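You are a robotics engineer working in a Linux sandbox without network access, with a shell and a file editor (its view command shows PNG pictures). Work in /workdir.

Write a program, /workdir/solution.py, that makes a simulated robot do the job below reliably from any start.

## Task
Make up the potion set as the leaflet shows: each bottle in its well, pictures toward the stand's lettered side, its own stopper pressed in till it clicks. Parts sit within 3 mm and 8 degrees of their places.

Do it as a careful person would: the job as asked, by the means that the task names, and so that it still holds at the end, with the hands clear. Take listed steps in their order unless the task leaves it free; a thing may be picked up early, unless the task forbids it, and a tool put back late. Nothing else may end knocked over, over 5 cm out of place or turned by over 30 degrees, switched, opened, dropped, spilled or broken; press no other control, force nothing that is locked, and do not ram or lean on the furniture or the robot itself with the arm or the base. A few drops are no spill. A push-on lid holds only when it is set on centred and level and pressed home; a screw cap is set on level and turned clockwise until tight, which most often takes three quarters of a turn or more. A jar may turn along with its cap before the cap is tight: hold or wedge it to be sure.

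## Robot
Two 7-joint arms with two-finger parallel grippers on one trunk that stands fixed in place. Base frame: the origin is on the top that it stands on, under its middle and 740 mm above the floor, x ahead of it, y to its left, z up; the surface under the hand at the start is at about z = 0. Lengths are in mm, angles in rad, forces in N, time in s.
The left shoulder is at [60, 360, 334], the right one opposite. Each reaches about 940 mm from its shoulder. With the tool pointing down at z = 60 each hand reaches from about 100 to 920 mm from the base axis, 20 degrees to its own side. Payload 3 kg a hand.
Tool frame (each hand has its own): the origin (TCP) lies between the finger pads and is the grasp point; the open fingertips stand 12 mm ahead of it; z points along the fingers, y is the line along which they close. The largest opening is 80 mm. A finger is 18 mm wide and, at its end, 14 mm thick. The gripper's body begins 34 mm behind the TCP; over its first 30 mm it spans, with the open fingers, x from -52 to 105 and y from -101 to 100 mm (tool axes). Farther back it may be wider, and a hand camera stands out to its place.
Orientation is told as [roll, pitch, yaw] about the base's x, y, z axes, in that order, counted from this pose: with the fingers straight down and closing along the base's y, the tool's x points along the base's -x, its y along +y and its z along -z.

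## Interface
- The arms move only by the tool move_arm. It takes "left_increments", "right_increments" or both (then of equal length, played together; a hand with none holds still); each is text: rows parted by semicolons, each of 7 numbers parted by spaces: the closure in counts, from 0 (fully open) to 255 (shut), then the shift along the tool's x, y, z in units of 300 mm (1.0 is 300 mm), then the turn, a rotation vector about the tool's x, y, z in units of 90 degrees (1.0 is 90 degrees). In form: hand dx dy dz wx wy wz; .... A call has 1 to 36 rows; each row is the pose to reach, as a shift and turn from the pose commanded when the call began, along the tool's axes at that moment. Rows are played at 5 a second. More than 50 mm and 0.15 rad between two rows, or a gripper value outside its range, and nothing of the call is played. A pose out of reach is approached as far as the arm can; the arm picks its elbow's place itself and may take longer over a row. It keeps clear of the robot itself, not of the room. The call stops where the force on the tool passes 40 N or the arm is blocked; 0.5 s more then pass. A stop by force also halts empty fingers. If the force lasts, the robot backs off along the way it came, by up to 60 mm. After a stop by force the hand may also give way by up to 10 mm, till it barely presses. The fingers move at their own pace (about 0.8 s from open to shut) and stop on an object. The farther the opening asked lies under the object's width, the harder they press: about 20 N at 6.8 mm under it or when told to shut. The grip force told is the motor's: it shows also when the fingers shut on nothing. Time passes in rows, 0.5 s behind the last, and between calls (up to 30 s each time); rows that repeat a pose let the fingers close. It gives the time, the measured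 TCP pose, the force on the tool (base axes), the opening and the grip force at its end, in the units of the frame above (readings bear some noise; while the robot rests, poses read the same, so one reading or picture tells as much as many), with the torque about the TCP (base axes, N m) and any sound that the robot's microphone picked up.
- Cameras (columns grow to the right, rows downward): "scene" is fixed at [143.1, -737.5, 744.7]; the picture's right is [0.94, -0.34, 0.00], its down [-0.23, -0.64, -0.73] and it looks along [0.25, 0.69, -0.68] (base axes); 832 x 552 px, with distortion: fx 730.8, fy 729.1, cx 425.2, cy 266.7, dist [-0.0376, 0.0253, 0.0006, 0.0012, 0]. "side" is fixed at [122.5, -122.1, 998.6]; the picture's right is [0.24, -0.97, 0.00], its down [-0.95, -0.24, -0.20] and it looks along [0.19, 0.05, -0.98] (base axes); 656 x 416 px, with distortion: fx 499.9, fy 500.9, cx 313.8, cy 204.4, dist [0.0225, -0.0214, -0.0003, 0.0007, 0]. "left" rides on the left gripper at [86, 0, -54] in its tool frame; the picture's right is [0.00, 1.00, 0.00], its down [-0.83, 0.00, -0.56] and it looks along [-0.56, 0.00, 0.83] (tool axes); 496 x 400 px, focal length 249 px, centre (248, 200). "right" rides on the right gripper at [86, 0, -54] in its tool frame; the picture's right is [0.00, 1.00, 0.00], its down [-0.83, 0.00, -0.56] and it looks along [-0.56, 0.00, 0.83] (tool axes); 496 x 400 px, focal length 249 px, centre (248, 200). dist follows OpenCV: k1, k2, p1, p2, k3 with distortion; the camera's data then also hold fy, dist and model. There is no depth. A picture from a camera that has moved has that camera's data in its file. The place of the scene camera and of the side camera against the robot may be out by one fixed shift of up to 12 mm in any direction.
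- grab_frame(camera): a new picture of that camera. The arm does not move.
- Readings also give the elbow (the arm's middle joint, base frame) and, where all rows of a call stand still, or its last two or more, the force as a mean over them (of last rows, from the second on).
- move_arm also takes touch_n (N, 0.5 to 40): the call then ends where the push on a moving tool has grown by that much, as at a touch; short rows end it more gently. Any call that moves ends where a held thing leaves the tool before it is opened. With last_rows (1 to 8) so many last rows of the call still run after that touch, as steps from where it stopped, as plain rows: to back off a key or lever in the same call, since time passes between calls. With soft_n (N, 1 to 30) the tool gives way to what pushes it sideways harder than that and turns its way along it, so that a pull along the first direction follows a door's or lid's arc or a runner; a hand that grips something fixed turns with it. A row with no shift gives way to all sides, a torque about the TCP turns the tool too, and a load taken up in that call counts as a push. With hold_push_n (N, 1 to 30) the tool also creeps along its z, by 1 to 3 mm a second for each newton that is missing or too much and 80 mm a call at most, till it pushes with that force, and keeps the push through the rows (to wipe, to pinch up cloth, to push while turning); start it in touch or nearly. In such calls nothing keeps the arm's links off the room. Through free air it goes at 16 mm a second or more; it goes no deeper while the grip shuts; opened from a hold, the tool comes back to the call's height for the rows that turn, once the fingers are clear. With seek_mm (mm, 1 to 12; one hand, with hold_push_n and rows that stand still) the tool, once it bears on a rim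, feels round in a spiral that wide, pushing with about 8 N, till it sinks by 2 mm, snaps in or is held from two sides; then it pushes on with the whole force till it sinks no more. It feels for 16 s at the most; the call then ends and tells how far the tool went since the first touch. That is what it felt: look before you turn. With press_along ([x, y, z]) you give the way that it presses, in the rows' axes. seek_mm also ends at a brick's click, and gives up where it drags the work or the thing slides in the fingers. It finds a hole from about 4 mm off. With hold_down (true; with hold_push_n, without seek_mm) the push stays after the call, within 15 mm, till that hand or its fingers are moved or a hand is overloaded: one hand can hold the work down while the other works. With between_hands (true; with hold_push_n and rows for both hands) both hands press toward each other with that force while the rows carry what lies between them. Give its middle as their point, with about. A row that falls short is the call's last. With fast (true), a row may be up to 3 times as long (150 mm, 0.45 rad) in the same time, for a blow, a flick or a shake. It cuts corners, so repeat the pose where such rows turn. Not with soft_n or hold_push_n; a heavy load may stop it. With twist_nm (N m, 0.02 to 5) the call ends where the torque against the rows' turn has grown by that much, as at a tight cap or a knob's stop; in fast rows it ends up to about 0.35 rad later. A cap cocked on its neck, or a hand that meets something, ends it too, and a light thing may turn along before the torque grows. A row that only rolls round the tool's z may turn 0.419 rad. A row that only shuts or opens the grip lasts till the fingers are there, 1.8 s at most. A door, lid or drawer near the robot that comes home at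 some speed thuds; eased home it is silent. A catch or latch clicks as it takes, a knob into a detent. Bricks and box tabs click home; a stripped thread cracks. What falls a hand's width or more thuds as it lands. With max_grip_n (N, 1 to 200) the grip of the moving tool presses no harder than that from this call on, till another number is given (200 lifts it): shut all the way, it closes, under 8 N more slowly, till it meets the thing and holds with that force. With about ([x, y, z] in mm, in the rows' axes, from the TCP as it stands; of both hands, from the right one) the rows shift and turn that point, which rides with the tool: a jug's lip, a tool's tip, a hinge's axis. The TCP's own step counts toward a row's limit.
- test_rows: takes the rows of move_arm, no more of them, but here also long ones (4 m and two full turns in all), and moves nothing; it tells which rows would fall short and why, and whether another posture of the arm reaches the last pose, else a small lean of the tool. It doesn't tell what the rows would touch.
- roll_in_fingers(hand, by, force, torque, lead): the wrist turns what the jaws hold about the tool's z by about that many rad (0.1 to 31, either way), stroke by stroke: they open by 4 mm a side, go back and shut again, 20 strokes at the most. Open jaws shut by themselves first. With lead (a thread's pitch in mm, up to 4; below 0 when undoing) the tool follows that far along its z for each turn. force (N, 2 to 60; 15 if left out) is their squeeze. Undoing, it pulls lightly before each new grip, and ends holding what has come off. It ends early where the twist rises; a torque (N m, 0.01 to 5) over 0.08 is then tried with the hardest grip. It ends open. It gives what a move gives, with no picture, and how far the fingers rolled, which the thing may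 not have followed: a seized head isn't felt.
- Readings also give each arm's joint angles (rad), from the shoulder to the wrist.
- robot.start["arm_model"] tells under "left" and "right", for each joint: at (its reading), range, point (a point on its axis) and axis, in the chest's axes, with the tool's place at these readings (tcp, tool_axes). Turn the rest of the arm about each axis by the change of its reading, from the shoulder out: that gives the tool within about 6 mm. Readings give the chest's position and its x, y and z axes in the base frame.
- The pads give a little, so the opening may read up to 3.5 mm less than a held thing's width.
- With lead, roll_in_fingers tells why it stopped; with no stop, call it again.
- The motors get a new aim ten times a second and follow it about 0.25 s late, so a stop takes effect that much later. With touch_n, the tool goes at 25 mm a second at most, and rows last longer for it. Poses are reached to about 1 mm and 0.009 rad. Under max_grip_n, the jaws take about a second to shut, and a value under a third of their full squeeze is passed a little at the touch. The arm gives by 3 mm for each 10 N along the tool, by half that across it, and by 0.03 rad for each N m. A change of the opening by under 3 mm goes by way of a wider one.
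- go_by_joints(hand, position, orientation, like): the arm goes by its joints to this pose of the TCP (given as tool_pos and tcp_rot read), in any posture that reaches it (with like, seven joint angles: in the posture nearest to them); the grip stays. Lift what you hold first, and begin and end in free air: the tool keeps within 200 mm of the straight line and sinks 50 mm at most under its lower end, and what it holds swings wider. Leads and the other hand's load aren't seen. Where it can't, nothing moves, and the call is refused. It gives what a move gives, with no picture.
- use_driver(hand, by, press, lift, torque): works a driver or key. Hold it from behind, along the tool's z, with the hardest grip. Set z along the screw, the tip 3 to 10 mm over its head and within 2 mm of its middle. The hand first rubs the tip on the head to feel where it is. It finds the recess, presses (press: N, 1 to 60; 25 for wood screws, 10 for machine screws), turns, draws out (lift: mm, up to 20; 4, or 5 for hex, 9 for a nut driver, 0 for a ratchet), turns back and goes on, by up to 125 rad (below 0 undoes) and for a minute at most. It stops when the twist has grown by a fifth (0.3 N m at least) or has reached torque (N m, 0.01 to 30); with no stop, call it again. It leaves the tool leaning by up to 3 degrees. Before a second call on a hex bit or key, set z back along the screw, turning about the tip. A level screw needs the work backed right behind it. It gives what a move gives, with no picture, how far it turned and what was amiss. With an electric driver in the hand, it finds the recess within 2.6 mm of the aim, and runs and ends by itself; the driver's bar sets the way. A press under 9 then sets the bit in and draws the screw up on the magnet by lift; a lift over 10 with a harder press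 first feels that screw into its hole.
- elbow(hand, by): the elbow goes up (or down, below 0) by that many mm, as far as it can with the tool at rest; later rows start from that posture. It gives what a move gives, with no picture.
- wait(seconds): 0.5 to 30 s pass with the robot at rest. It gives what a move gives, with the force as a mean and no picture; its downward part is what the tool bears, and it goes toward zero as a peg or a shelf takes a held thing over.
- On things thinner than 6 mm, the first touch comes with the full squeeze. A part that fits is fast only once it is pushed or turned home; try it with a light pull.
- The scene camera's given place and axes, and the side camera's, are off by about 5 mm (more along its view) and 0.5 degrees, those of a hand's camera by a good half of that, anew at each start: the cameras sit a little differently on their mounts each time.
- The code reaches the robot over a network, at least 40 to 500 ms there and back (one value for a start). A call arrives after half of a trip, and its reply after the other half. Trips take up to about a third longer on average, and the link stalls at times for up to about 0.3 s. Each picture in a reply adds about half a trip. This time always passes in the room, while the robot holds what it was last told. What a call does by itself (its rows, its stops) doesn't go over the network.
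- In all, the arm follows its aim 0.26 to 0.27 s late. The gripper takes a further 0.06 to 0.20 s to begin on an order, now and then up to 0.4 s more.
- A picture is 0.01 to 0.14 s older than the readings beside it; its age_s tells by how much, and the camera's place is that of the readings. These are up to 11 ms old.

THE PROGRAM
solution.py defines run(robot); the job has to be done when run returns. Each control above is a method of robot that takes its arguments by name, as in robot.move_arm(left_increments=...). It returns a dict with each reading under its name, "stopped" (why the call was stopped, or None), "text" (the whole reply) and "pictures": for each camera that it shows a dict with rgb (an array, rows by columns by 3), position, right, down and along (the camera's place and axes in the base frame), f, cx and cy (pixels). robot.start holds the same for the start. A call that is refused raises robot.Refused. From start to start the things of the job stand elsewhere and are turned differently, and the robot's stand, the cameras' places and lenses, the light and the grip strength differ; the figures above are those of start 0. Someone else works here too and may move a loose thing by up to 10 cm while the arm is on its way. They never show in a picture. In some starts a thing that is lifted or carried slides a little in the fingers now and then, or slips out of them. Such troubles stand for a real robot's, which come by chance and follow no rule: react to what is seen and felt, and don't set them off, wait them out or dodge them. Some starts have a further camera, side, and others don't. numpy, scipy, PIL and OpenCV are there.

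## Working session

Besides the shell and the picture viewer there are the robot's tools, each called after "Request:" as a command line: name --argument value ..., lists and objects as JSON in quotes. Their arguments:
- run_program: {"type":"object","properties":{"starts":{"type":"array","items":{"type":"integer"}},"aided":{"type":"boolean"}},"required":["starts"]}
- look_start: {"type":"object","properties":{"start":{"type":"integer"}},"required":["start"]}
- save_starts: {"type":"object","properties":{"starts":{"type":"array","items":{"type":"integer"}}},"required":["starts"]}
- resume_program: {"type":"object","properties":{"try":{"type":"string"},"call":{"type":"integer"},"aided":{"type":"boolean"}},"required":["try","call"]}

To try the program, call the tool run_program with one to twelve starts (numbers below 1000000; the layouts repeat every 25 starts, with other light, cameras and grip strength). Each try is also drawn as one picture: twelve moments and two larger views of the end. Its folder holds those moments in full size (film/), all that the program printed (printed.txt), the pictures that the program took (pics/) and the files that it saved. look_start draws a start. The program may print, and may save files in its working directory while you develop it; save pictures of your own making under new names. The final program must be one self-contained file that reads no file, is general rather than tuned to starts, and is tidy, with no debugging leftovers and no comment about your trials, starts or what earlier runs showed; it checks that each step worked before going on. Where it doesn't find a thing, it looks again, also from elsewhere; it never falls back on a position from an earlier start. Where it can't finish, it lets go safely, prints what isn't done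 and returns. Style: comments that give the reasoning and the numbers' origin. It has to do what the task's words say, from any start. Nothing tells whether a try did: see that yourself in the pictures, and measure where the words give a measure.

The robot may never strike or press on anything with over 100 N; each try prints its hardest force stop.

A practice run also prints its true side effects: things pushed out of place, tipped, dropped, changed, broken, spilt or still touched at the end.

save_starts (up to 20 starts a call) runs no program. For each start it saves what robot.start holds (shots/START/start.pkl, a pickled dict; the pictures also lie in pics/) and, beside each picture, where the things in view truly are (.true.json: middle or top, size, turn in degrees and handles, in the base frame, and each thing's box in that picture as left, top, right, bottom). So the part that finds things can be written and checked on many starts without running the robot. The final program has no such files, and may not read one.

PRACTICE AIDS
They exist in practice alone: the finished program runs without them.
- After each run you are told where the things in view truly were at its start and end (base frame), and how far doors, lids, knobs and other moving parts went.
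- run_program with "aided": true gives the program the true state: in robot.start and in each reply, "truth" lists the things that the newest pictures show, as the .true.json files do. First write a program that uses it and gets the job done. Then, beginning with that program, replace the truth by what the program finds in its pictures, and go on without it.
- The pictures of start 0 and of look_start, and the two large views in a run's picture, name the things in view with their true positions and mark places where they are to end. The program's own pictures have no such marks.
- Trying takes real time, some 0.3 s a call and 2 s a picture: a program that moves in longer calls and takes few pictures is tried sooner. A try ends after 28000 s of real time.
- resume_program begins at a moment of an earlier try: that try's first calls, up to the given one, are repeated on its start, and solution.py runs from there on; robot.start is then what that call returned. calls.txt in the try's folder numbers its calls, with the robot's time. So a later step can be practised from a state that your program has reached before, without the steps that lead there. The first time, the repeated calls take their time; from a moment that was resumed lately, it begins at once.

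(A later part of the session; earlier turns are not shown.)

```bash
cd /workdir && cat src/h_job.py
```

```text
# ------------------------------------------------------------------- the job

# Camera places (x, y, z) and pitches that together show all the table within reach, each bit at least twice.
SURVEY = {'left': [(300, 270, 380, 0), (300, 70, 380, 0), (260, 30, 340, 0.6), (260, 230, 340, 0.6)],
          'right': [(300, -330, 380, 0), (300, -130, 380, 0), (260, -100, 340, 0.6), (260, -300, 340, 0.6)]}
HOVER = 55.0  # the open fingers wait this far above a grasp, which is clear of the part's top
TOUCH = 4.0   # well above the force reading's noise of 0.6 N
ARM_STIFFNESS = 2.6  # N for each mm that the tool is pushed up


class Astray(Setback):
    """Only the part at hand has moved, so a look round its last place will do."""


def apart_from(views, point):
    """A cost for each direction from the point that favours sides it has not been seen from, and steep views."""
    taken = [unit(view.pose[:3, 3] - point) for view in views]
    return lambda ways: sum(12 * np.exp(-(length(ways - way) / 0.6) ** 2) for way in taken) + 5 * (1 - ways[:, 2])


@dataclass(eq=False)
class Move:
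    """One arm takes a part by one grasp and brings it to a goal."""
    cost: float
    arm: Arm
    grasp: Grasp
    goal: np.ndarray
    final: bool = False

    @property
    def opening(self):
        return self.grasp.width + 2 * FINGER_GAP


class Job:
    def __init__(self, robot):
        self.arms = [Arm(robot, 'left'), Arm(robot, 'right')]
        self.arm = self.arms[1]  # the one at work; the other is parked
        self.table = Table()
        self.grasps = {kind: grasps_of(kind) for kind in KINDS}
        self.lost = True         # whether the table needs a survey
        self.load = None         # the part in the hand
        self.held = None         # its pose in the tool frame
        self.origin = None       # where it was taken from

    # ---- getting about

    def other(self, arm):
        return self.arms[arm is self.arms[0]]

    def obstacles(self, arm, *without):
        return np.vstack([POST, arm.base(), self.other(arm).parked_body(), self.table.things(*without)])

    def check(self, stop):
        """A move must have run to its end, with the part still in the hand."""
        kind = self.load
        if kind and self.arm.opening < 10:
            self.load = None
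            raise Setback(f'the {kind.name} slipped from the fingers')
        if stop:
            raise Setback(f'the {self.arm.side} arm stopped: {stop}')

    def travel(self, goal, then=()):
        """Go to the goal by a clear way, if the arm can also reach the poses after it.  Gives whether it went."""
        arm = self.arm
        load = None if self.load is None else apply(self.held, self.load.skin)
        ways = routes(arm, arm.pose, goal, max(arm.opening, arm.order), self.obstacles(arm), load)
        for way in islice(ways, 4):
            if not arm.reaches(thinned(way, 36 - len(then)) + list(then)):
                continue
            # The robot places the elbow row by row, so the very rows are checked too, one call's worth at a time.
            for first in range(0, len(way), 36):
                batch = way[first:first + 36]
                if not arm.reaches(batch):
                    break
                self.check(arm.play(batch))
            else:
                return arm.is_at(goal)
            if first:  # the other ways begin where the arm no longer is
                break
        return False

    def untwist(self):
        if not self.travel(self.arm.hub):
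            self.arm.rise(max(0, 300 - self.arm.pose[2, 3]), 30)
        self.arm.untwist()

    def park(self):
        if not self.travel(self.arm.park):
            self.untwist()
            if not self.travel(self.arm.park):
                raise Setback(f'the {self.arm.side} arm has no way out')

    def use(self, arm):
        """Make this arm the one at work, in a posture that leaves its joints room.  The hands are empty."""
        if arm is not self.arm:
            self.park()
            self.arm = arm
        if arm.twisted:
            self.untwist()

    def look_at(self, point, wish, arms=None, distances=(190, 250)):
        """Take a picture of a point; wish gives a cost for each direction from the point to the camera."""
        poses = viewpoints(point, distances)
        eyes = (poses @ HAND_CAMERA)[:, :3, 3] - point
        options = []
        for arm in arms or self.arms:
            turning = np.abs([arm.fold(pose)[3] for pose in poses] - arm.fold(arm.pose)[3])
            costs = (wish(unit(eyes)) + length(eyes) / 100 + 0.7 * turning + 6 * (arm is not self.arm)
                     + discomfort(arm, poses, 80, self.obstacles(arm), 12))
            options += [(costs[i], arm, poses[i]) for i in np.argsort(costs)[:24:4] if np.isfinite(costs[i])]
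        for _, arm, pose in sorted(options, key=lambda option: option[0]):
            self.use(arm)
            if self.travel(pose):
                return arm.look()
        raise Setback('there is no place to look from')

    # ---- finding things

    def survey(self):
        """Look over the whole table with both hands, and find everything on it."""
        table, views = self.table, []
        for arm in sorted(self.arms, key=lambda arm: arm is not self.arm):
            self.use(arm)
            arm.order, own = 80.0, []
            for *eye, pitch in SURVEY[arm.side]:
                if self.travel(tool_pose(eye, 0, pitch) @ shift(*-HAND_CAMERA[:3, 3])):
                    own.append(arm.look())
            if not arm.camera.calibrated:
                balance(arm.camera, own)
            views += own
        table.leaflets = table.leaflets or find_leaflets(views)
        if not table.take_stand(views):
            raise Setback('the stand is not to be seen')
        for arm in sorted(self.arms, key=lambda arm: arm is not self.arm):
            if not arm.camera.calibrated:
                views += self.calibrate(arm, [view for view in views if view.camera is arm.camera])
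        table.take_parts(views)
        table.clutter = find_clutter(views, table.bodies() + [apply(table.stand, STAND_CORNERS)], table.leaflets)

    def calibrate(self, arm, views):
        """Find how the arm's camera sits on its mount, from three more pictures of the stand from different sides."""
        centre, more = apply(self.table.stand, [0, 0, STAND_TOP]), []
        for _ in range(3):
            more.append(self.look_at(centre, apart_from(more, centre), [arm], (230,)))
        arm.camera.calibrated = True
        stand, agree, visible = fit_stand(views + more, self.table.stand, (7, 4, 2, 1.5), (), arm.camera)
        if agree < 0.4 * visible:
            arm.camera.mount, arm.camera.calibrated = np.zeros(6), False
            raise Setback('the stand is not where it was')
        self.table.move_stand(stand)
        return more

    def find(self, kind):
        """Make sure of a loose part with close pictures from several sides, and follow it if it has moved."""
        table, views = self.table, []
        point = middle_of(kind, table.at[kind])
        for _ in range(6):
            # A part that was pushed may be 100 mm away, so the first pictures are from farther off.
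            views.append(self.look_at(point, apart_from(views, point), distances=(240 if len(views) < 2 else 180,)))
            if len(views) > 1:
                table.search(kind, views[-4:], point)
                point = middle_of(kind, table.at[kind]) if kind in table.at else point
                if kind in table.sure and (len(views) > 3 or tilt_of(table.at[kind]) < 0.1):
                    return
        table.at.pop(kind, None)
        raise Setback(f'the {kind.name} is not to be seen')

    def follow(self, kind, view):
        if not self.table.follow(kind, view):
            raise Astray(f'the {kind.name} is not where it was')

    def find_label(self, kind, looks, expected=False):
        """Look at a bottle from new sides until it is clear where its picture is, and turn its frame to suit.

        With expected, it is looked for first where the frame has it now.  Gives whether it was found.
        """
        table = self.table
        for look in range(looks + 1):
            turn, turns, odds = table.label(kind)
            if turn is not None:
                table.at[kind] = table.at[kind] @ spin('z', turn)
            if turn is not None or look == looks:
                return turn is not None
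            odds = odds * (1 + 20 * expected * (np.abs(wrap(turns)) < 0.3))
            sides = np.array([-(table.at[kind] @ spin('z', turn))[:3, 1] for turn in turns])
            middle = middle_of(kind, table.at[kind])
            apart = apart_from([view for view in table.shown[kind] if view.depth(middle) < 280], middle)

            def wish(ways, sides=sides, odds=odds, apart=apart):
                return -25 * ramp(ways @ sides.T, 0.25, 0.75) @ odds / odds.sum() + 0.3 * apart(ways)

            self.follow(kind, self.look_at(middle, wish))

    # ---- choosing a move

    def moves(self, kind, pose, goals, final=False):
        """The ways to bring a part from this pose to one of the goals, easiest first."""
        moves = []
        for arm in self.arms:
            obstacles = self.obstacles(arm, kind)
            for width in {grasp.width for grasp in self.grasps[kind]}:
                grasps = [grasp for grasp in self.grasps[kind] if grasp.width == width]
                tools, opening = np.array([grasp.tool for grasp in grasps]), width + 2 * FINGER_GAP
                taking = discomfort(arm, pose @ tools, opening, obstacles) + [grasp.cost for grasp in grasps]
                index = np.flatnonzero(np.isfinite(taking))
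                if len(index):
                    # The way down to the part may lead past a shoulder or the post.
                    taking[index] += 0.5 * discomfort(arm, raised(pose, HOVER + 40) @ tools[index], opening, obstacles)
                    ends = np.concatenate([goal @ tools[index] for goal in goals])
                    costs = taking[index] + discomfort(arm, ends, opening, obstacles).reshape(len(goals), -1)
                    # A short turn of the wrist under load is the safer one.
                    costs += [[0.3 * length(turn_between(pose, goal))] for goal in goals]
                    moves += [Move(costs[g, i], arm, grasps[index[i]], goals[g], final)
                              for g, i in np.argwhere(np.isfinite(costs))]
        return sorted(moves, key=lambda move: move.cost)

    def plan(self, kind, ready):
        """Moves to the part's place or, where those are awkward, to a free spot from which one is easier."""
        table = self.table
        pose, home = table.at[kind], table.home(kind)
        spot, yaws = table.free_spot(kind, pose[:3, 3]), np.arange(12) * TURN / 12
        if not ready:  # where a bottle's picture is shows best once it stands in the open
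            goals = [resting(kind, 0, yaw, 0, spot) for yaw in yaws]
        elif kind.is_bottle:
            goals = [home]
        else:
            goals = [home @ spin('z', turn) for turn in np.arange(0, TURN, rad(30 if kind.turns else 15))]
        direct = self.moves(kind, pose, goals, ready)
        if direct and direct[0].cost < 9:
            return direct
        # On the free spot it stands or lies as it does now, but turned another way.
        tilt, relays = 0 if tilt_of(pose) < 0.5 else kind.rests[0], []
        roll = np.arctan2(pose[2, 1], -pose[2, 0]) if tilt else 0
        for rest in (resting(kind, tilt, yaw, roll, spot) for yaw in yaws):
            onward = [move.cost for move in self.moves(kind, rest, goals[::1 + len(goals) // 13])[:1]] or [40]
            relays += [replace(move, cost=move.cost + onward[0] + 3) for move in self.moves(kind, pose, [rest])]
        return sorted(direct + relays, key=lambda move: move.cost)

    def approach(self, kind, ready):
        """Bring the open hand over the part, for the best move that the robot's own check allows."""
        pose, moves = self.table.at[kind], self.plan(kind, ready)

        def wrist(move):
            return np.concatenate([move.arm.fold(end @ move.grasp.tool)[3:5] for end in (pose, move.goal)])

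        for _ in range(24):
            if not moves:
                break
            move = min(moves, key=lambda move: move.cost + 1.5 * (move.arm is not self.arm))
            arm, take, give = move.arm, pose @ move.grasp.tool, move.goal @ move.grasp.tool
            self.use(arm)
            arm.order = move.opening
            carry = arm.sweep(raised(take, HOVER), raised(give, 30), 120)
            if self.travel(raised(take, HOVER), [take, raised(take, HOVER)] + thinned(carry, 8) + [give]):
                return move
            # Moves much like this one would fail too, and this arm's others are less likely to work.
            failed = wrist(move)
            moves = [replace(other, cost=other.cost + 0.6 * (other.arm is arm)) for other in moves
                     if other.arm is not arm or length(wrist(other) - failed) > 0.4]
        raise Setback(f'there is no way to take the {kind.name}')

    # ---- taking

    def come_down(self, aim, heights):
        """Come down in stages, with a picture and a correction before each; aim gives the tool's goal from a picture.

        Friction puts the arm up to 1.5 mm aside as it starts to sink, so only a
        correction made on the way down holds.  Gives whether the tool touched anything.
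        """
        for height in heights:
            view = self.arm.look()
            stop = self.arm.slide(raised(aim(view), height), 4, view.tool, touch_n=TOUCH)
            self.check(None)
            if stop:
                return True
        return False

    def take(self, kind, move):
        arm, table, grasp = self.arm, self.table, move.grasp

        def aim(view):
            self.follow(kind, view)
            return table.at[kind] @ grasp.tool

        if self.come_down(aim, (HOVER - 8, 15, 0)):
            raise Astray(f'the fingers met something on the way to the {kind.name}')
        view = arm.look()
        off = (inverse(aim(view)) @ view.tool)[:3, 3]
        arm.set_opening(0)
        if abs(arm.opening - grasp.width + 1) > 3:
            arm.set_opening(move.opening)
            raise Astray(f'the fingers did not close on the {kind.name} as they should')
        # The pads centre the part and square it up; along them it stays where it was seen.
        self.load, self.held = kind, shift(-off[0], 0, -off[2]) @ inverse(grasp.tool)
        self.origin = replace(move, goal=table.at.pop(kind), final=False)
        table.sure.discard(kind)
        self.check(arm.rise(20 + (WELL_DEPTH if self.origin.goal[2, 3] > 2 else 0), 7))

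    def in_hand(self, view, grasp):
        """Measure the held part again: it can slide along the pads and swing between them.

        One picture tells distance poorly (gloss makes a bottle look up to 4 mm farther), so the
        measure is taken only where the foot has moved across the line of sight.
        """
        about = frame(origin=apply(self.held, [0, 0, grasp.height]))
        held, support = fit_part([view], self.load, self.held, (4, 0.3, 4, 0.05, 0.15, 0.05), about,
                                 (7, 4, 2, 1), held=True)
        across = np.cross(held[:3, 3] - self.held[:3, 3], unit(self.held[:3, 3] - HAND_CAMERA[:3, 3]))
        if support > 0.4 and length(across) > 1.3:
            self.held = held

    # ---- placing

    def measure_home(self, kind, view):
        """Measure the stand again, or the bottle that a stopper is for."""
        table = self.table
        carried = bodies_of(kind, view.tool @ self.held)
        if kind.is_bottle:
            if table.follow_stand([view], carried) is False:
                raise Setback('the stand is not where it was')
        else:
            under = PARTNER[kind]
            # A bottle has 0.8 mm of play in its well, and each press shifts the light stand a little.
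            pose, support = fit_part([view], SUNK[under], table.at[under], (1, 1, 1e-3, 1e-6, 1e-6, 1e-6), None,
                                     (4, 2, 1, 1), table.bodies(under) + carried)
            if support < 0.2:
                raise Setback(f'the {under.name} is not where it was')
            table.at[under] = pose
        return table.home(kind)

    def press(self):
        """Press a stopper that is in its neck until it clicks.  From 20 N on it would slide between the pads."""
        arm = self.arm
        for _ in range(8):
            if arm.clicked or arm.push > 15:
                break
            arm.rise(-2, 1)
        if arm.push > 3:
            arm.rise(arm.push / ARM_STIFFNESS, 2)
        return arm.clicked

    def insert(self, kind, move):
        """Lower the held part into its well or neck.  Gives its pose there."""
        arm, table = self.arm, self.table
        turn, goal = inverse(table.home(kind)) @ move.goal, move.goal
        depth = WELL_DEPTH if kind.is_bottle else PLUG_LENGTH

        def aim(view):
            nonlocal goal
            self.in_hand(view, move.grasp)
            goal = self.measure_home(kind, view) @ turn
            return goal @ inverse(self.held)

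        def short():
            return (arm.pose @ self.held)[2, 3] - goal[2, 3]

        def sink():
            """Gives whether the part got past the rim."""
            arm.rise(-short() - 5, 1.5, touch_n=TOUCH)
            self.check(None)
            if short() < -3.5 and not arm.clicked:
                raise Setback(f'the {kind.name} met nothing where it should sit')
            return short() < 0.55 * depth

        arm.clicked = False
        for _ in range(3):
            self.come_down(aim, depth + np.array([9, 5, 2.5]))
            inside = sink()
            if not inside and not arm.clicked:
                arm.play([arm.pose] * 2, hold_push_n=10, seek_mm=3, press_along=(-arm.pose[2, :3]).tolist())
                inside = sink()
            if inside if kind.is_bottle else arm.clicked or (inside and self.press()):
                return goal
            self.check(arm.rise(depth + 12 - short(), 5))
        raise Setback(f'the {kind.name} does not go in')

    def set_down(self, kind, move):
        """Lower the held part onto the table."""
        arm = self.arm

        def aim(view):
            self.in_hand(view, move.grasp)
            return move.goal @ inverse(self.held)

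        self.come_down(aim, [6])
        arm.rise(move.goal[2, 3] - (arm.pose @ self.held)[2, 3] - 5, 1.5, touch_n=TOUCH)
        self.check(None)
        return move.goal

    def place(self, kind, move):
        arm, table = self.arm, self.table
        above = 14 + move.final * (WELL_DEPTH if kind.is_bottle else PLUG_LENGTH)
        if not self.travel(raised(move.goal @ inverse(self.held), above)):
            raise Setback(f'there is no way to carry the {kind.name}')
        table.at[kind] = self.insert(kind, move) if move.final else self.set_down(kind, move)
        table.shown[kind] = []
        (table.seated if move.final else table.sure).add(kind)
        arm.set_opening(move.opening)
        self.load = None
        self.check(arm.rise(HOVER, 10))
        if not move.final:
            self.follow(kind, arm.look())
        elif kind.is_bottle:
            self.inspect(kind)

    def inspect(self, kind):
        """Check that a bottle is down in its well with its picture to the front; if not, it counts as loose again."""
        table, view = self.table, self.arm.look()
        if not table.sits(kind, view):
            table.seated.discard(kind)
            raise Astray(f'the {kind.name} is not down in its well')
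        table.follow(kind, view)
        # The stand's front may face an arm's base; the picture's place is then known from before the move only.
        with suppress(Astray):
            self.find_label(kind, 1, expected=True)
        # 8 degrees are allowed, and the picture's direction is measured to about 2.
        if length(turn_between(table.at[kind], table.stand)) > rad(5.5):
            table.seated.discard(kind)

    # ---- the whole job

    def bring(self, kind, again):
        """One move of a part toward its place.  After any earlier one, the part is looked at anew."""
        table = self.table
        if kind not in table.at:
            raise Setback(f'the {kind.name} is not to be seen')
        if again or kind not in table.sure:
            self.find(kind)
        ready = not kind.is_bottle or (tilt_of(table.at[kind]) < 0.1 and self.find_label(kind, 5))
        move = self.approach(kind, ready)
        self.take(kind, move)
        self.place(kind, move)

    def back_off(self):
        """After a setback: put back what the hand holds, and rise clear of everything."""
        with suppress(Setback):
            if self.load:
                self.place(self.load, self.origin)
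        arm = self.arm
        if self.load:
            arm.rise(-arm.pose[2, 3], 4, touch_n=TOUCH)
            arm.set_opening(self.origin.opening)
            self.load = None
        arm.rise(max(0, 130 - arm.pose[2, 3]), 15)

    def work(self):
        for kind in KINDS:
            for attempt in range(6):
                if kind in self.table.seated or not (kind.is_bottle or PARTNER[kind] in self.table.seated):
                    break
                try:
                    if self.lost:
                        self.survey()
                    self.lost = False
                    self.bring(kind, attempt > 0)
                except Setback as setback:
                    print(f'Setback: {setback}.')
                    self.lost = not isinstance(setback, Astray)
                    self.back_off()

    def finish(self):
        self.work()
        with suppress(Setback):
            self.park()
        undone = [kind.name for kind in KINDS if kind not in self.table.seated]
        print('Not in place: ' + ', '.join(undone) + '.' if undone else 'The potion set is made up.')


def run(robot):
    job = Job(robot)
    for arm in job.arms:  # both hands begin over the table; they first rise above everything on it
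        arm.rise(max(0, 370 - arm.pose[2, 3]), 35)
    job.use(job.arms[0])
    job.finish()
```

```bash
cd /workdir && cat src/a_shapes.py src/c_parts.py
```

```text
"""Make up the potion set: four bottles into their wells, then a stopper into each.

Everything is measured with the two hand cameras, whose poses the robot gives to
0.1 mm.  Lengths are in mm, angles in rad, forces in N; a pose is a 4 x 4 matrix.
"""
from contextlib import suppress
from dataclasses import dataclass, field, replace
from itertools import combinations, islice

import cv2
import numpy as np
from scipy import ndimage
from scipy.optimize import least_squares
from scipy.spatial import cKDTree
from scipy.spatial.transform import Rotation

TURN = 2 * np.pi
UP = np.array([0.0, 0.0, 1.0])
rad = np.radians


# ------------------------------------------------------------------ geometry

def frame(axes=np.eye(3), origin=(0, 0, 0)):
    pose = np.eye(4)
    pose[:3, :3], pose[:3, 3] = axes, origin
    return pose


def shift(x, y, z):
    return frame(origin=(x, y, z))


def spin(axis, angle):
    return frame(Rotation.from_euler(axis, angle).as_matrix())


def nudge(six):
    """The pose of a shift (first three numbers) and a rotation vector (last three)."""
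    return frame(Rotation.from_rotvec(six[3:]).as_matrix(), six[:3])


def turn_between(a, b):
    """Rotation vector from pose a to pose b, in a's axes."""
    return Rotation.from_matrix(a[:3, :3].T @ b[:3, :3]).as_rotvec()


def inverse(pose):
    return frame(pose[:3, :3].T, -pose[:3, :3].T @ pose[:3, 3])


def apply(pose, points):
    return np.asarray(points, float) @ pose[:3, :3].T + pose[:3, 3]


def length(vectors):
    return np.linalg.norm(vectors, axis=-1)


def unit(vectors):
    return vectors / np.maximum(length(vectors), 1e-9)[..., None]


def wrap(angle):
    return (angle + np.pi) % TURN - np.pi


def heading(vector):
    return np.arctan2(vector[1], vector[0])


def tilt_of(pose):
    return np.arccos(np.clip(pose[2, 2], -1, 1))


def lattice(*ranges):
    """All points of a grid, given as one array of values for each coordinate."""
    return np.stack(np.meshgrid(*ranges, indexing='ij'), -1).reshape(-1, len(ranges))


# -------------------------------------------------------------------- shapes
# The sizes of the set's parts, as measured in close pictures and between the jaws.
# A part's frame has its origin under the middle of its foot; a bottle's picture
# and the stand's letters both face -y, so a seated bottle has the stand's axes.

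def polygon(corners, rx=1.0, ry=None, first=0.0):
    angles = first + np.arange(corners) * TURN / corners
    return np.c_[rx * np.cos(angles), (ry or rx) * np.sin(angles)]


CIRCLE = polygon(24)


@dataclass(eq=False)
class Piece:
    """A convex piece: a cross-section, scaled at a few heights."""
    colour: str
    section: np.ndarray
    profile: list

    def __post_init__(self):
        self.corners = np.vstack([self.ring(z) for z, _ in self.profile])

    def ring(self, z):
        scale = np.interp(z, *zip(*self.profile))
        return np.c_[self.section * scale, np.full(len(self.section), z)]


@dataclass(eq=False)
class Kind:
    name: str
    colour: str
    pieces: list
    mark: float        # height of the middle of the coloured body or head
    flats: tuple = ()  # directions in which a bottle has faces for the pads
    rests: tuple = ()  # tilts at which it can lie on the table

    def __post_init__(self):
        self.corners = np.vstack([piece.corners for piece in self.pieces])
        self.height = self.corners[:, 2].max()
        self.is_bottle = self.height > 60
        self.turns = bool(self.flats) or self.colour == 'cyan'  # whether its outline shows a turn about its axis
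        self.skin = np.vstack([piece.ring(z)[::max(1, len(piece.section) // 12)] for piece in self.pieces
                               for z in np.r_[piece.profile[0][0]:piece.profile[-1][0]:7, piece.profile[-1][0]]])


def bottle(name, colour, section, flats):
    return Kind(name + ' bottle', colour,
                [Piece(colour, section, [(0, 0.88), (1.9, 1), (47.5, 1), (51, 0.94), (54.5, 0.8)]),
                 Piece(colour, CIRCLE, [(54, 8.9), (67, 8.9)]),
                 Piece(colour, CIRCLE, [(67, 10.25), (70.1, 10.25)])],
                25, tuple(rad(flats)), (rad(90),))


def stopper(name, colour, head, mark, rests):
    return Kind(name + ' stopper', colour,
                [Piece('cork', CIRCLE, [(0, 4.5), (2, 6.3), (9, 6.3)]),
                 Piece('cork', CIRCLE, [(9.4, 10.2), (17.3, 10.2), (18.3, 9.2)])] + head,
                mark, rests=tuple(rad(rests)))


# In the order of the leaflet's steps, which is also that of the wells.
BOTTLES = [bottle('six-sided', 'orange', polygon(6, 18.5), range(30, 360, 60)),
           bottle('round', 'green', polygon(32, 16), ()),
           bottle('oval', 'red', polygon(32, 19, 12.5), (90, 270)),
           bottle('square', 'purple', polygon(4, 15 * 2 ** 0.5, first=TURN / 8), range(0, 360, 90))]
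STOPPERS = [
    stopper('crystal', 'cyan', [Piece('cyan', polygon(6), [(18.3, 7.5), (36, 10.3), (49.3, 0.3)])], 31, (94,)),
    stopper('toadstool', 'red',
            [Piece('white', CIRCLE, [(18.3, 5.5), (27.9, 4.5)]),
             Piece('red', CIRCLE, [(27.9, 12.9), (30.8, 13), (36, 9.2), (38.3, 5.5), (39.5, 1)])], 30, (82, 135)),
    stopper('eyeball', 'white',
            [Piece('white', CIRCLE, [(28.4 - 11.5 * np.cos(a), 11.5 * np.sin(a)) for a in np.linspace(0.5, 2.5, 10)]),
             Piece('green', CIRCLE, [(37.7, 6), (39.4, 3.3), (40, 1)])], 28.4, (88,)),
    stopper('pumpkin', 'orange',
            [Piece('orange', CIRCLE, [(18.3, 9), (19, 11.2), (22, 12.1), (26, 12.4), (30, 12.3), (33.5, 10.5), (35, 4)]),
             Piece('stem', polygon(8), [(35, 1.8), (42, 1.8)])], 26, (80, 134))]
KINDS = BOTTLES + STOPPERS
PARTNER = dict(zip(STOPPERS, BOTTLES))  # the bottle that the leaflet shows under each stopper

STAND_TOP, WELL_DEPTH, PLUG_LENGTH = 20.0, 16.0, 9.0
STAND_OUTLINE = np.array([(-114, -22), (-70, -33), (114, -24), (114, 24), (-70, 33), (-114, 22)], float)
WELLS = [shift(x, 0, 4) for x in (-84, -28, 28, 84)]  # a seated bottle in the stand's frame
SEAT = shift(0, 0, 61)                                # a seated stopper in its bottle's frame


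def sunk(kind):
    """What shows of a seated part: a bottle stands 16 mm deep in its well, and a stopper's plug is hidden."""
    body = kind.pieces[0]
    shown = [replace(body, profile=[(STAND_TOP - 4.5, 1)] + body.profile[2:])] if kind.is_bottle else []
    return replace(kind, pieces=shown + kind.pieces[1:])


SUNK = {kind: sunk(kind) for kind in KINDS}


# ----------------------------------------------------------------- the parts

def layered(view, kind, pose):
    """The part's pieces from front to back, each with the corners of its outline."""
    eye = apply(inverse(pose), view.pose[:3, 3])[2]
    for piece in sorted(kind.pieces, key=lambda p: max(p.profile[0][0] - eye, eye - p.profile[-1][0])):
        pixels = view.project(apply(pose, piece.corners))
        hull = cv2.convexHull(pixels.astype(np.float32), returnPoints=False)[:, 0]
        yield piece, piece.corners[hull], pixels[hull]


def outline(view, kind, pose):
    """Points of the part on the edges that this view shows, their outward direction and their colour."""
    shapes = []
    for piece, corners, pixels in layered(view, kind, pose):
        sides = np.roll(pixels, -1, 0) - pixels
        shapes.append((piece, corners, pixels, length(sides), unit(np.c_[sides[:, 1], -sides[:, 0]])))
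    points, normals, colours = [], [], []
    for i, (piece, corners, pixels, sides, outward) in enumerate(shapes):
        ends = np.r_[0, np.cumsum(sides)]
        marks = np.arange(1, ends[-1], max(2, ends[-1] / 150))
        side = np.searchsorted(ends, marks) - 1
        share = ((marks - ends[side]) / sides[side])[:, None]
        on_edge = corners[side] * (1 - share) + np.roll(corners, -1, 0)[side] * share
        places = view.project(apply(pose, on_edge))
        keep = np.ones(len(marks), bool)
        for j, (other, _, others, _, out) in enumerate(shapes):
            if j < i or (j > i and other.colour == piece.colour):
                keep &= ((places[:, None] - others) * out).sum(2).max(1) > 1.5
        points.append(on_edge[keep])
        normals.append(outward[side[keep]])
        colours += [piece.colour] * keep.sum()
    return np.vstack(points), np.vstack(normals), np.array(colours)


def find_edges(view, mask, kind, pose, reach):
    """Look for the part's edges within reach (mm) of its outline.

    An edge is a step in the picture where the piece's own colour ends.  Gives
    points of the part, the edges' places and directions, and a weight from 0 to 1.
    """
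    points, normals, colours = outline(view, kind, pose)
    pixels = view.project(apply(pose, points))
    span = max(2.0, reach * view.focal / max(view.depth(apply(pose, points)).mean(), 30))
    shown = np.all([sample(mask, pixels + k * normals) > 0.9 for k in (-2, 0, 2)], 0)
    points, normals, colours, pixels = points[shown], normals[shown], colours[shown], pixels[shown]
    steps = np.arange(-np.ceil(span) - 3, np.ceil(span) + 3.1, 0.5)
    places = pixels[:, None] + steps[:, None] * normals[:, None]
    rgb = sample(view.layer('rgb'), places)
    own = np.zeros(places.shape[:2])
    for colour in set(colours):
        own[colours == colour] = sample(view.layer(colour), places[colours == colour])
    inside = np.max([own[:, k:k - 12] for k in (0, 2, 4)], 0)
    outside = (own[:, 10:-2] + own[:, 12:]) / 2
    step = length(rgb[:, 8:-4] - rgb[:, 4:-8]) / (length(rgb[:, 6:-6]) + 0.3) ** 0.5
    prior = np.exp(-0.3 * (steps[6:-6] / span) ** 2) * sample(mask, places[:, 6:-6])
    # White has no hue to tell it from the table, so there the step itself counts for more.
    agreement = np.clip(inside - 0.7 * outside, 0, 1) + np.where(colours == 'white', 0.5, 0.1)[:, None]
    at, _ = peak(step * agreement * prior)
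    rows, near = np.arange(len(at)), np.round(at).astype(int)
    weight = ramp(step[rows, near], 0.02, 0.12) * np.clip(agreement[rows, near], 0, 1)
    # The colour only chooses the step.  Its place is where the light, which is
    # about the square of a pixel's value, changes fastest: blur leaves that in place.
    change = length(rgb[:, 8:-4] ** 2 - rgb[:, 4:-8] ** 2)
    at, _ = peak(change * (np.abs(np.arange(step.shape[1]) - near[:, None]) <= 3))
    return points, pixels + (steps[6] + at / 2)[:, None] * normals, normals, weight


def fit_part(views, kind, prior, slack, about=None, reaches=(5, 2.5, 1, 1), hiders=(), held=False):
    """Fit a part's pose to its edges; gives the pose and the share of its outline that agrees.

    slack tells how far the pose may stray from the prior along and round the
    axes of `about` (the part's own, if none).  A held part is given in the tool frame.
    """
    about = prior if about is None else about
    slack = np.array(slack, float)
    masks = [view.free(in_front(view, hiders, (view.tool @ prior if held else prior)[:3, 3])) for view in views]
    x, support = np.zeros(6), 0.0

    def posed(x, view=None):
        pose = about @ nudge(x * slack) @ inverse(about) @ prior
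        return view.tool @ pose if held and view else pose

    for reach in reaches:
        edges = [(view, *find_edges(view, mask, kind, posed(x, view), reach)) for view, mask in zip(views, masks)
                 if view.depth(posed(x, view)[:3, 3]) > 45]
        weight = np.concatenate([np.zeros(0)] + [edge[4] for edge in edges])
        if weight.sum() < 6:
            return posed(x), 0.0

        def misses(x, edges=edges):
            return np.concatenate([((view.project(apply(posed(x, view), points)) - found) * normals).sum(1)
                                   for view, points, found, normals, _ in edges])

        gaps = misses(x)
        slopes = np.array([(misses(x + 0.01 * e) - gaps) / 0.01 for e in np.eye(6)]).T
        change = np.zeros(6)
        for tolerance in np.geomspace(max(reach, 1), max(reach / 4, 0.5), 6):
            # Neighbouring edge points err alike, so each counts as if it were good to 1.5 pixels only.
            w = weight / (1 + ((gaps + slopes @ change) / tolerance) ** 2) ** 1.5 / 1.5 ** 2
            change = -np.linalg.solve(slopes.T * w @ slopes + np.eye(6), slopes.T * w @ gaps + x)
        x = x + change
        support = np.mean(np.minimum(2 * weight, 1) * (np.abs(gaps + slopes @ change) < 1))
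    return posed(x), support


def in_front(view, bodies, point):
    """Those convex bodies that lie nearer to the camera than the point."""
    eye = view.pose[:3, 3]
    return [body for body in bodies if length(body.mean(0)[:2] - eye[:2]) < length(point[:2] - eye[:2]) + 5]


def bodies_of(kind, pose):
    return [apply(pose, piece.corners) for piece in kind.pieces]


def likeness(views, masks, kind, pose):
    """How well the part, put there, explains the colours: they should fill its outline and end at it."""
    tally = {piece.colour: np.zeros(2) for piece in kind.pieces}
    spill = weight = 0.0
    for view, mask in zip(views, masks):
        corners = apply(pose, kind.corners)
        if view.depth(corners).min() < 30:
            continue
        pixels = view.project(corners)
        low = np.maximum(pixels.min(0).astype(int) - 6, 0)
        high = np.minimum(pixels.max(0).astype(int) + 8, mask.shape[::-1])
        if np.any(high - low < 8):
            continue
        window = np.s_[low[1]:high[1], low[0]:high[0]]
        drawn = np.zeros(mask[window].shape, np.uint8)
        pieces = list(layered(view, kind, pose))[::-1]
        for number, (_, _, hull) in enumerate(pieces, 1):
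            cv2.fillConvexPoly(drawn, np.round((hull - low) * 8).astype(np.int32), number, shift=3)
        shown = mask[window] > 0
        inside = (drawn > 0) & shown
        border = (cv2.dilate(drawn, np.ones((11, 11), np.uint8)) > 0) & (drawn == 0) & shown
        if inside.sum() > 20 and border.any():
            share = inside.sum() / np.count_nonzero(drawn)
            for number, (piece, _, _) in enumerate(pieces, 1):
                fits = view.layer(piece.colour)[window][(drawn == number) & shown]
                tally[piece.colour] += share / inside.sum() * np.array([fits.sum(), fits.size])
            spill += share * view.layer(kind.colour)[window][border].mean()
            weight += share
    if weight == 0:
        return 0.0
    # Each colour has to be there: a small piece such as the iris counts for more than its area.
    filled, area = np.array([row for row in tally.values() if row[1] > 0]).T
    filled = np.exp(np.average(np.log(filled / area + 0.05), weights=area ** 0.5)) - 0.05
    return (filled * weight - 1.3 * spill) / (weight + 0.2)


def resting(kind, tilt, yaw, roll, place):
    """The pose of the part at rest on the table, with its coloured middle over this place."""
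    pose = spin('z', yaw) @ spin('y', tilt) @ spin('z', roll)
    middle = apply(pose, [0, 0, kind.mark])
    return shift(place[0] - middle[0], place[1] - middle[1], -apply(pose, kind.corners)[:, 2].min()) @ pose


def refit(views, kind, pose, hiders=(), reaches=(5, 2.5, 1, 1)):
    """Fit a part that rests somewhere.

    It can slide and turn.  A fallen one may also be propped up or rolled over, but one picture can't tell that.
    """
    if tilt_of(pose) < 1e-3:
        slack = (8, 8, 1e-3, 1e-6, 1e-6, 0.3 if kind.turns else 1e-6)
        return fit_part(views, kind, pose, slack, None, reaches, hiders)
    about = frame(origin=apply(pose, [0, 0, kind.mark])) @ spin('z', heading(pose[:, 2]))
    slack = (6, 6, 1, 0.1 if kind.flats else 1e-6, 0.04, 0.2) if len(views) > 1 else (6, 6, 1e-3, 1e-6, 1e-6, 0.2)
    return fit_part(views, kind, pose, slack, about, reaches, hiders)


def search_part(views, kind, known=(), near=None, within=None):
    """Look for one part, standing or lying.  Gives its pose and likeness, or None and 0.

    known are the convex bodies of parts already found, whose pixels are spoken
    for; within tells for an array of places whether the part can be there.
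    """
    masks = [view.free(known) for view in views]
    xs, ys = np.arange(-60, 640, 4.0), np.arange(-580, 440, 4.0)
    if near is not None:
        xs, ys = xs[np.abs(xs - near[0]) < 130], ys[np.abs(ys - near[1]) < 130]
    places = lattice(xs, ys)
    guesses = []
    for fallen in (False, True):
        # The white eyeball is told by its iris or, on its side, by its cork.
        colour, heights = kind.colour, [12] if fallen else [10, 30, 50, 65] if kind.is_bottle else [kind.mark]
        if colour == 'white':
            colour, heights = ('cork', [10]) if fallen else ('green', [38])
        votes = [vote(views, colour, np.c_[places, np.full(len(places), z)], masks) for z in heights]
        plan = np.mean([share * seen / (seen + 0.3) for share, seen in votes], 0)
        plan = (plan if within is None else plan * within(places)).reshape(len(xs), len(ys))
        plan = ndimage.gaussian_filter(plan, 1.0) - ndimage.gaussian_filter(plan, 7.0)
        tops = np.flatnonzero((plan == ndimage.maximum_filter(plan, 7)) & (plan > 0.08))
        for place in places[tops[np.argsort(-plan.flat[tops])[:5]]]:
            if not fallen:
                poses = [resting(kind, 0, yaw, 0, place) for yaw in (rad([0, 45, 90, 135]) if kind.flats else [0])]
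            else:
                ahead = 15 if kind.colour == 'white' else 0
                poses = [resting(kind, tilt, yaw, -kind.flats[0] if kind.flats else 0,
                                 place + ahead * np.array([np.cos(yaw), np.sin(yaw)]))
                         for tilt in kind.rests for yaw in np.arange(12) * TURN / 12]
            scored = sorted(((likeness(views, masks, kind, pose), pose) for pose in poses), key=lambda g: -g[0])
            guesses += scored[:3 if fallen else 2]
    return best_of(views, masks, kind, [refit(views, kind, pose, known, (9, 6, 3, 2))
                                        for _, pose in sorted(guesses, key=lambda g: -g[0])[:6]])


def best_of(views, masks, kind, fits):
    """Of some fitted poses, each with its support, the one that the colours bear out best, and its score."""
    scored = [(pose, likeness(views, masks, kind, pose) * (0.6 + 0.4 * support)) for pose, support in fits]
    return max(scored + [(None, 0.0)], key=lambda pair: pair[1])


def search_propped(views, kind, known, near):
    """Look for a part at any height and slant: it may have dropped onto the stand, into a well or against the rack.

    This takes close pictures from several sides.  Gives its pose and likeness, or None and 0.
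    """
    masks = [view.free(known) for view in views]
    ranges = [near[0] + np.arange(-110, 111, 5), near[1] + np.arange(-110, 111, 5), np.arange(0, 111, 5)]
    points, guesses = lattice(*ranges), []
    slants = [np.eye(4)] + [spin('z', yaw) @ spin('y', tilt) @ spin('z', -kind.flats[0] if kind.flats else 0)
                            for tilt in rad([30, 60, 90, 120, 150]) for yaw in np.arange(12) * TURN / 12]
    for colour, height in [(kind.colour, kind.mark)] + [('cork', 13)] * (not kind.is_bottle):
        share, seen = vote(views, colour, points, masks)
        space = (share * seen / (seen + 1)).reshape([len(values) for values in ranges])
        space = ndimage.gaussian_filter(space, 1.3) - ndimage.gaussian_filter(space, 5.0)
        tops = np.flatnonzero((space == ndimage.maximum_filter(space, 5)) & (space > 0.08))
        for point in points[tops[np.argsort(-space.flat[tops])[:3]]]:
            poses = [shift(*point) @ slant @ shift(0, 0, -height) for slant in slants]
            guesses += sorted(((likeness(views, masks, kind, pose), pose) for pose in poses), key=lambda g: -g[0])[:3]
    fits = []
    for _, start in sorted(guesses, key=lambda g: -g[0])[:4]:
        for roll in rad([0, 45, 90, 135] if kind.flats else [0]):
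            pose = start @ spin('z', roll)
            pose, support = fit_part(views, kind, pose, (10, 10, 10, 0.3, 0.3, 0.3 if kind.turns else 1e-6),
                                     pose @ shift(0, 0, kind.mark), (10, 7, 4, 2, 1), known)
            if tilt_of(pose) < 0.1:  # then it stands on something level
                foot = apply(pose, [0, 0, kind.mark]) - kind.mark * UP
                pose = shift(*foot) @ spin('z', heading(pose[:, 0]))
            if apply(pose, kind.corners)[:, 2].min() > -2:
                fits.append((pose, support))
    return best_of(views, masks, kind, fits)


def label_evidence(views, kind, pose, hiders=()):
    """For each turn of the bottle about its axis that leaves its shape as it is: is the picture on -y then?

    Gives the turns, the evidence (above 0 for, below 0 against) and how well that side was seen.
    The label is cream, 17 mm wide (20 on the oval) and reaches from 21.5 to 44 mm.
    """
    turns = np.array(kind.flats) + TURN / 4 if kind.flats else np.arange(0, TURN, rad(1))
    front = kind.pieces[0].section[kind.pieces[0].section[:, 1] < 1e-6]
    front = front[np.argsort(front[:, 0])]
    edge = 10 if kind.colour == 'red' else 8.5
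    label = lattice(np.linspace(2, 2 * edge - 2, 7) - edge, np.linspace(24, 41.5, 6))
    around = lattice(np.linspace(-6, 6, 5), [12, 17, 47])
    if not kind.flats:  # the round one can be turned anyhow, so the label's sides are needed too
        label = np.vstack([label] + 2 * [lattice([-edge + 0.6, edge - 0.6], np.linspace(24, 41.5, 6))])
        around = np.vstack([around] + [lattice([-edge - k, edge + k], np.linspace(24, 41.5, 6)) for k in (0.6, 1.5, 3)])
    x, z = np.vstack([label, around]).T
    patch = np.c_[x, np.interp(x, *front.T), z]
    poses = np.array([pose @ spin('z', turn) for turn in turns])
    points = patch @ poses[:, :3, :3].transpose(0, 2, 1) + poses[:, None, :3, 3]
    evidence, seen = np.zeros(len(turns)), np.zeros(len(turns))
    for view in views:
        middle = points[:, :len(label)].mean(1)
        depth = view.depth(middle)
        if depth.min() < 30:
            continue
        pixels = view.project(points)
        shown = sample(view.free(in_front(view, hiders, pose[:3, 3])), pixels) > 0.9
        facing = -(unit(view.pose[:3, 3] - middle) * poses[:, :3, 1]).sum(1)
        # Gloss thins the bottle's colour out but keeps its hue, which the label has not.
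        own = sample(view.layer('tint ' + kind.colour), pixels)
        if kind.colour == 'orange':
            # Cream is only 10 degrees yellower than orange, so there the hue is compared with the bottle's own.
            hue = hue_step(HUES['orange'][0], sample(view.layer('hue'), pixels))
            bare = (shown & (facing > 0.25)[:, None] & (own > 0.5))[:, len(label):]
            own = own * ramp(hue - (np.median(hue[:, len(label):][bare]) if bare.any() else 0), 7, 3)
        on, off = ((own * shown)[:, part].sum(1) / np.maximum(shown[:, part].sum(1), 1)
                   for part in (np.s_[:len(label)], np.s_[len(label):]))
        weight = ramp(facing, 0.25, 0.6) * ramp(shown.mean(1), 0.5, 0.9) * ramp(depth, 600, 200) * ramp(off, 0.2, 0.6)
        evidence += weight * (1 - 2 * np.minimum(on / np.maximum(off, 0.05), 1))
        seen += weight
    return turns, evidence, seen
```

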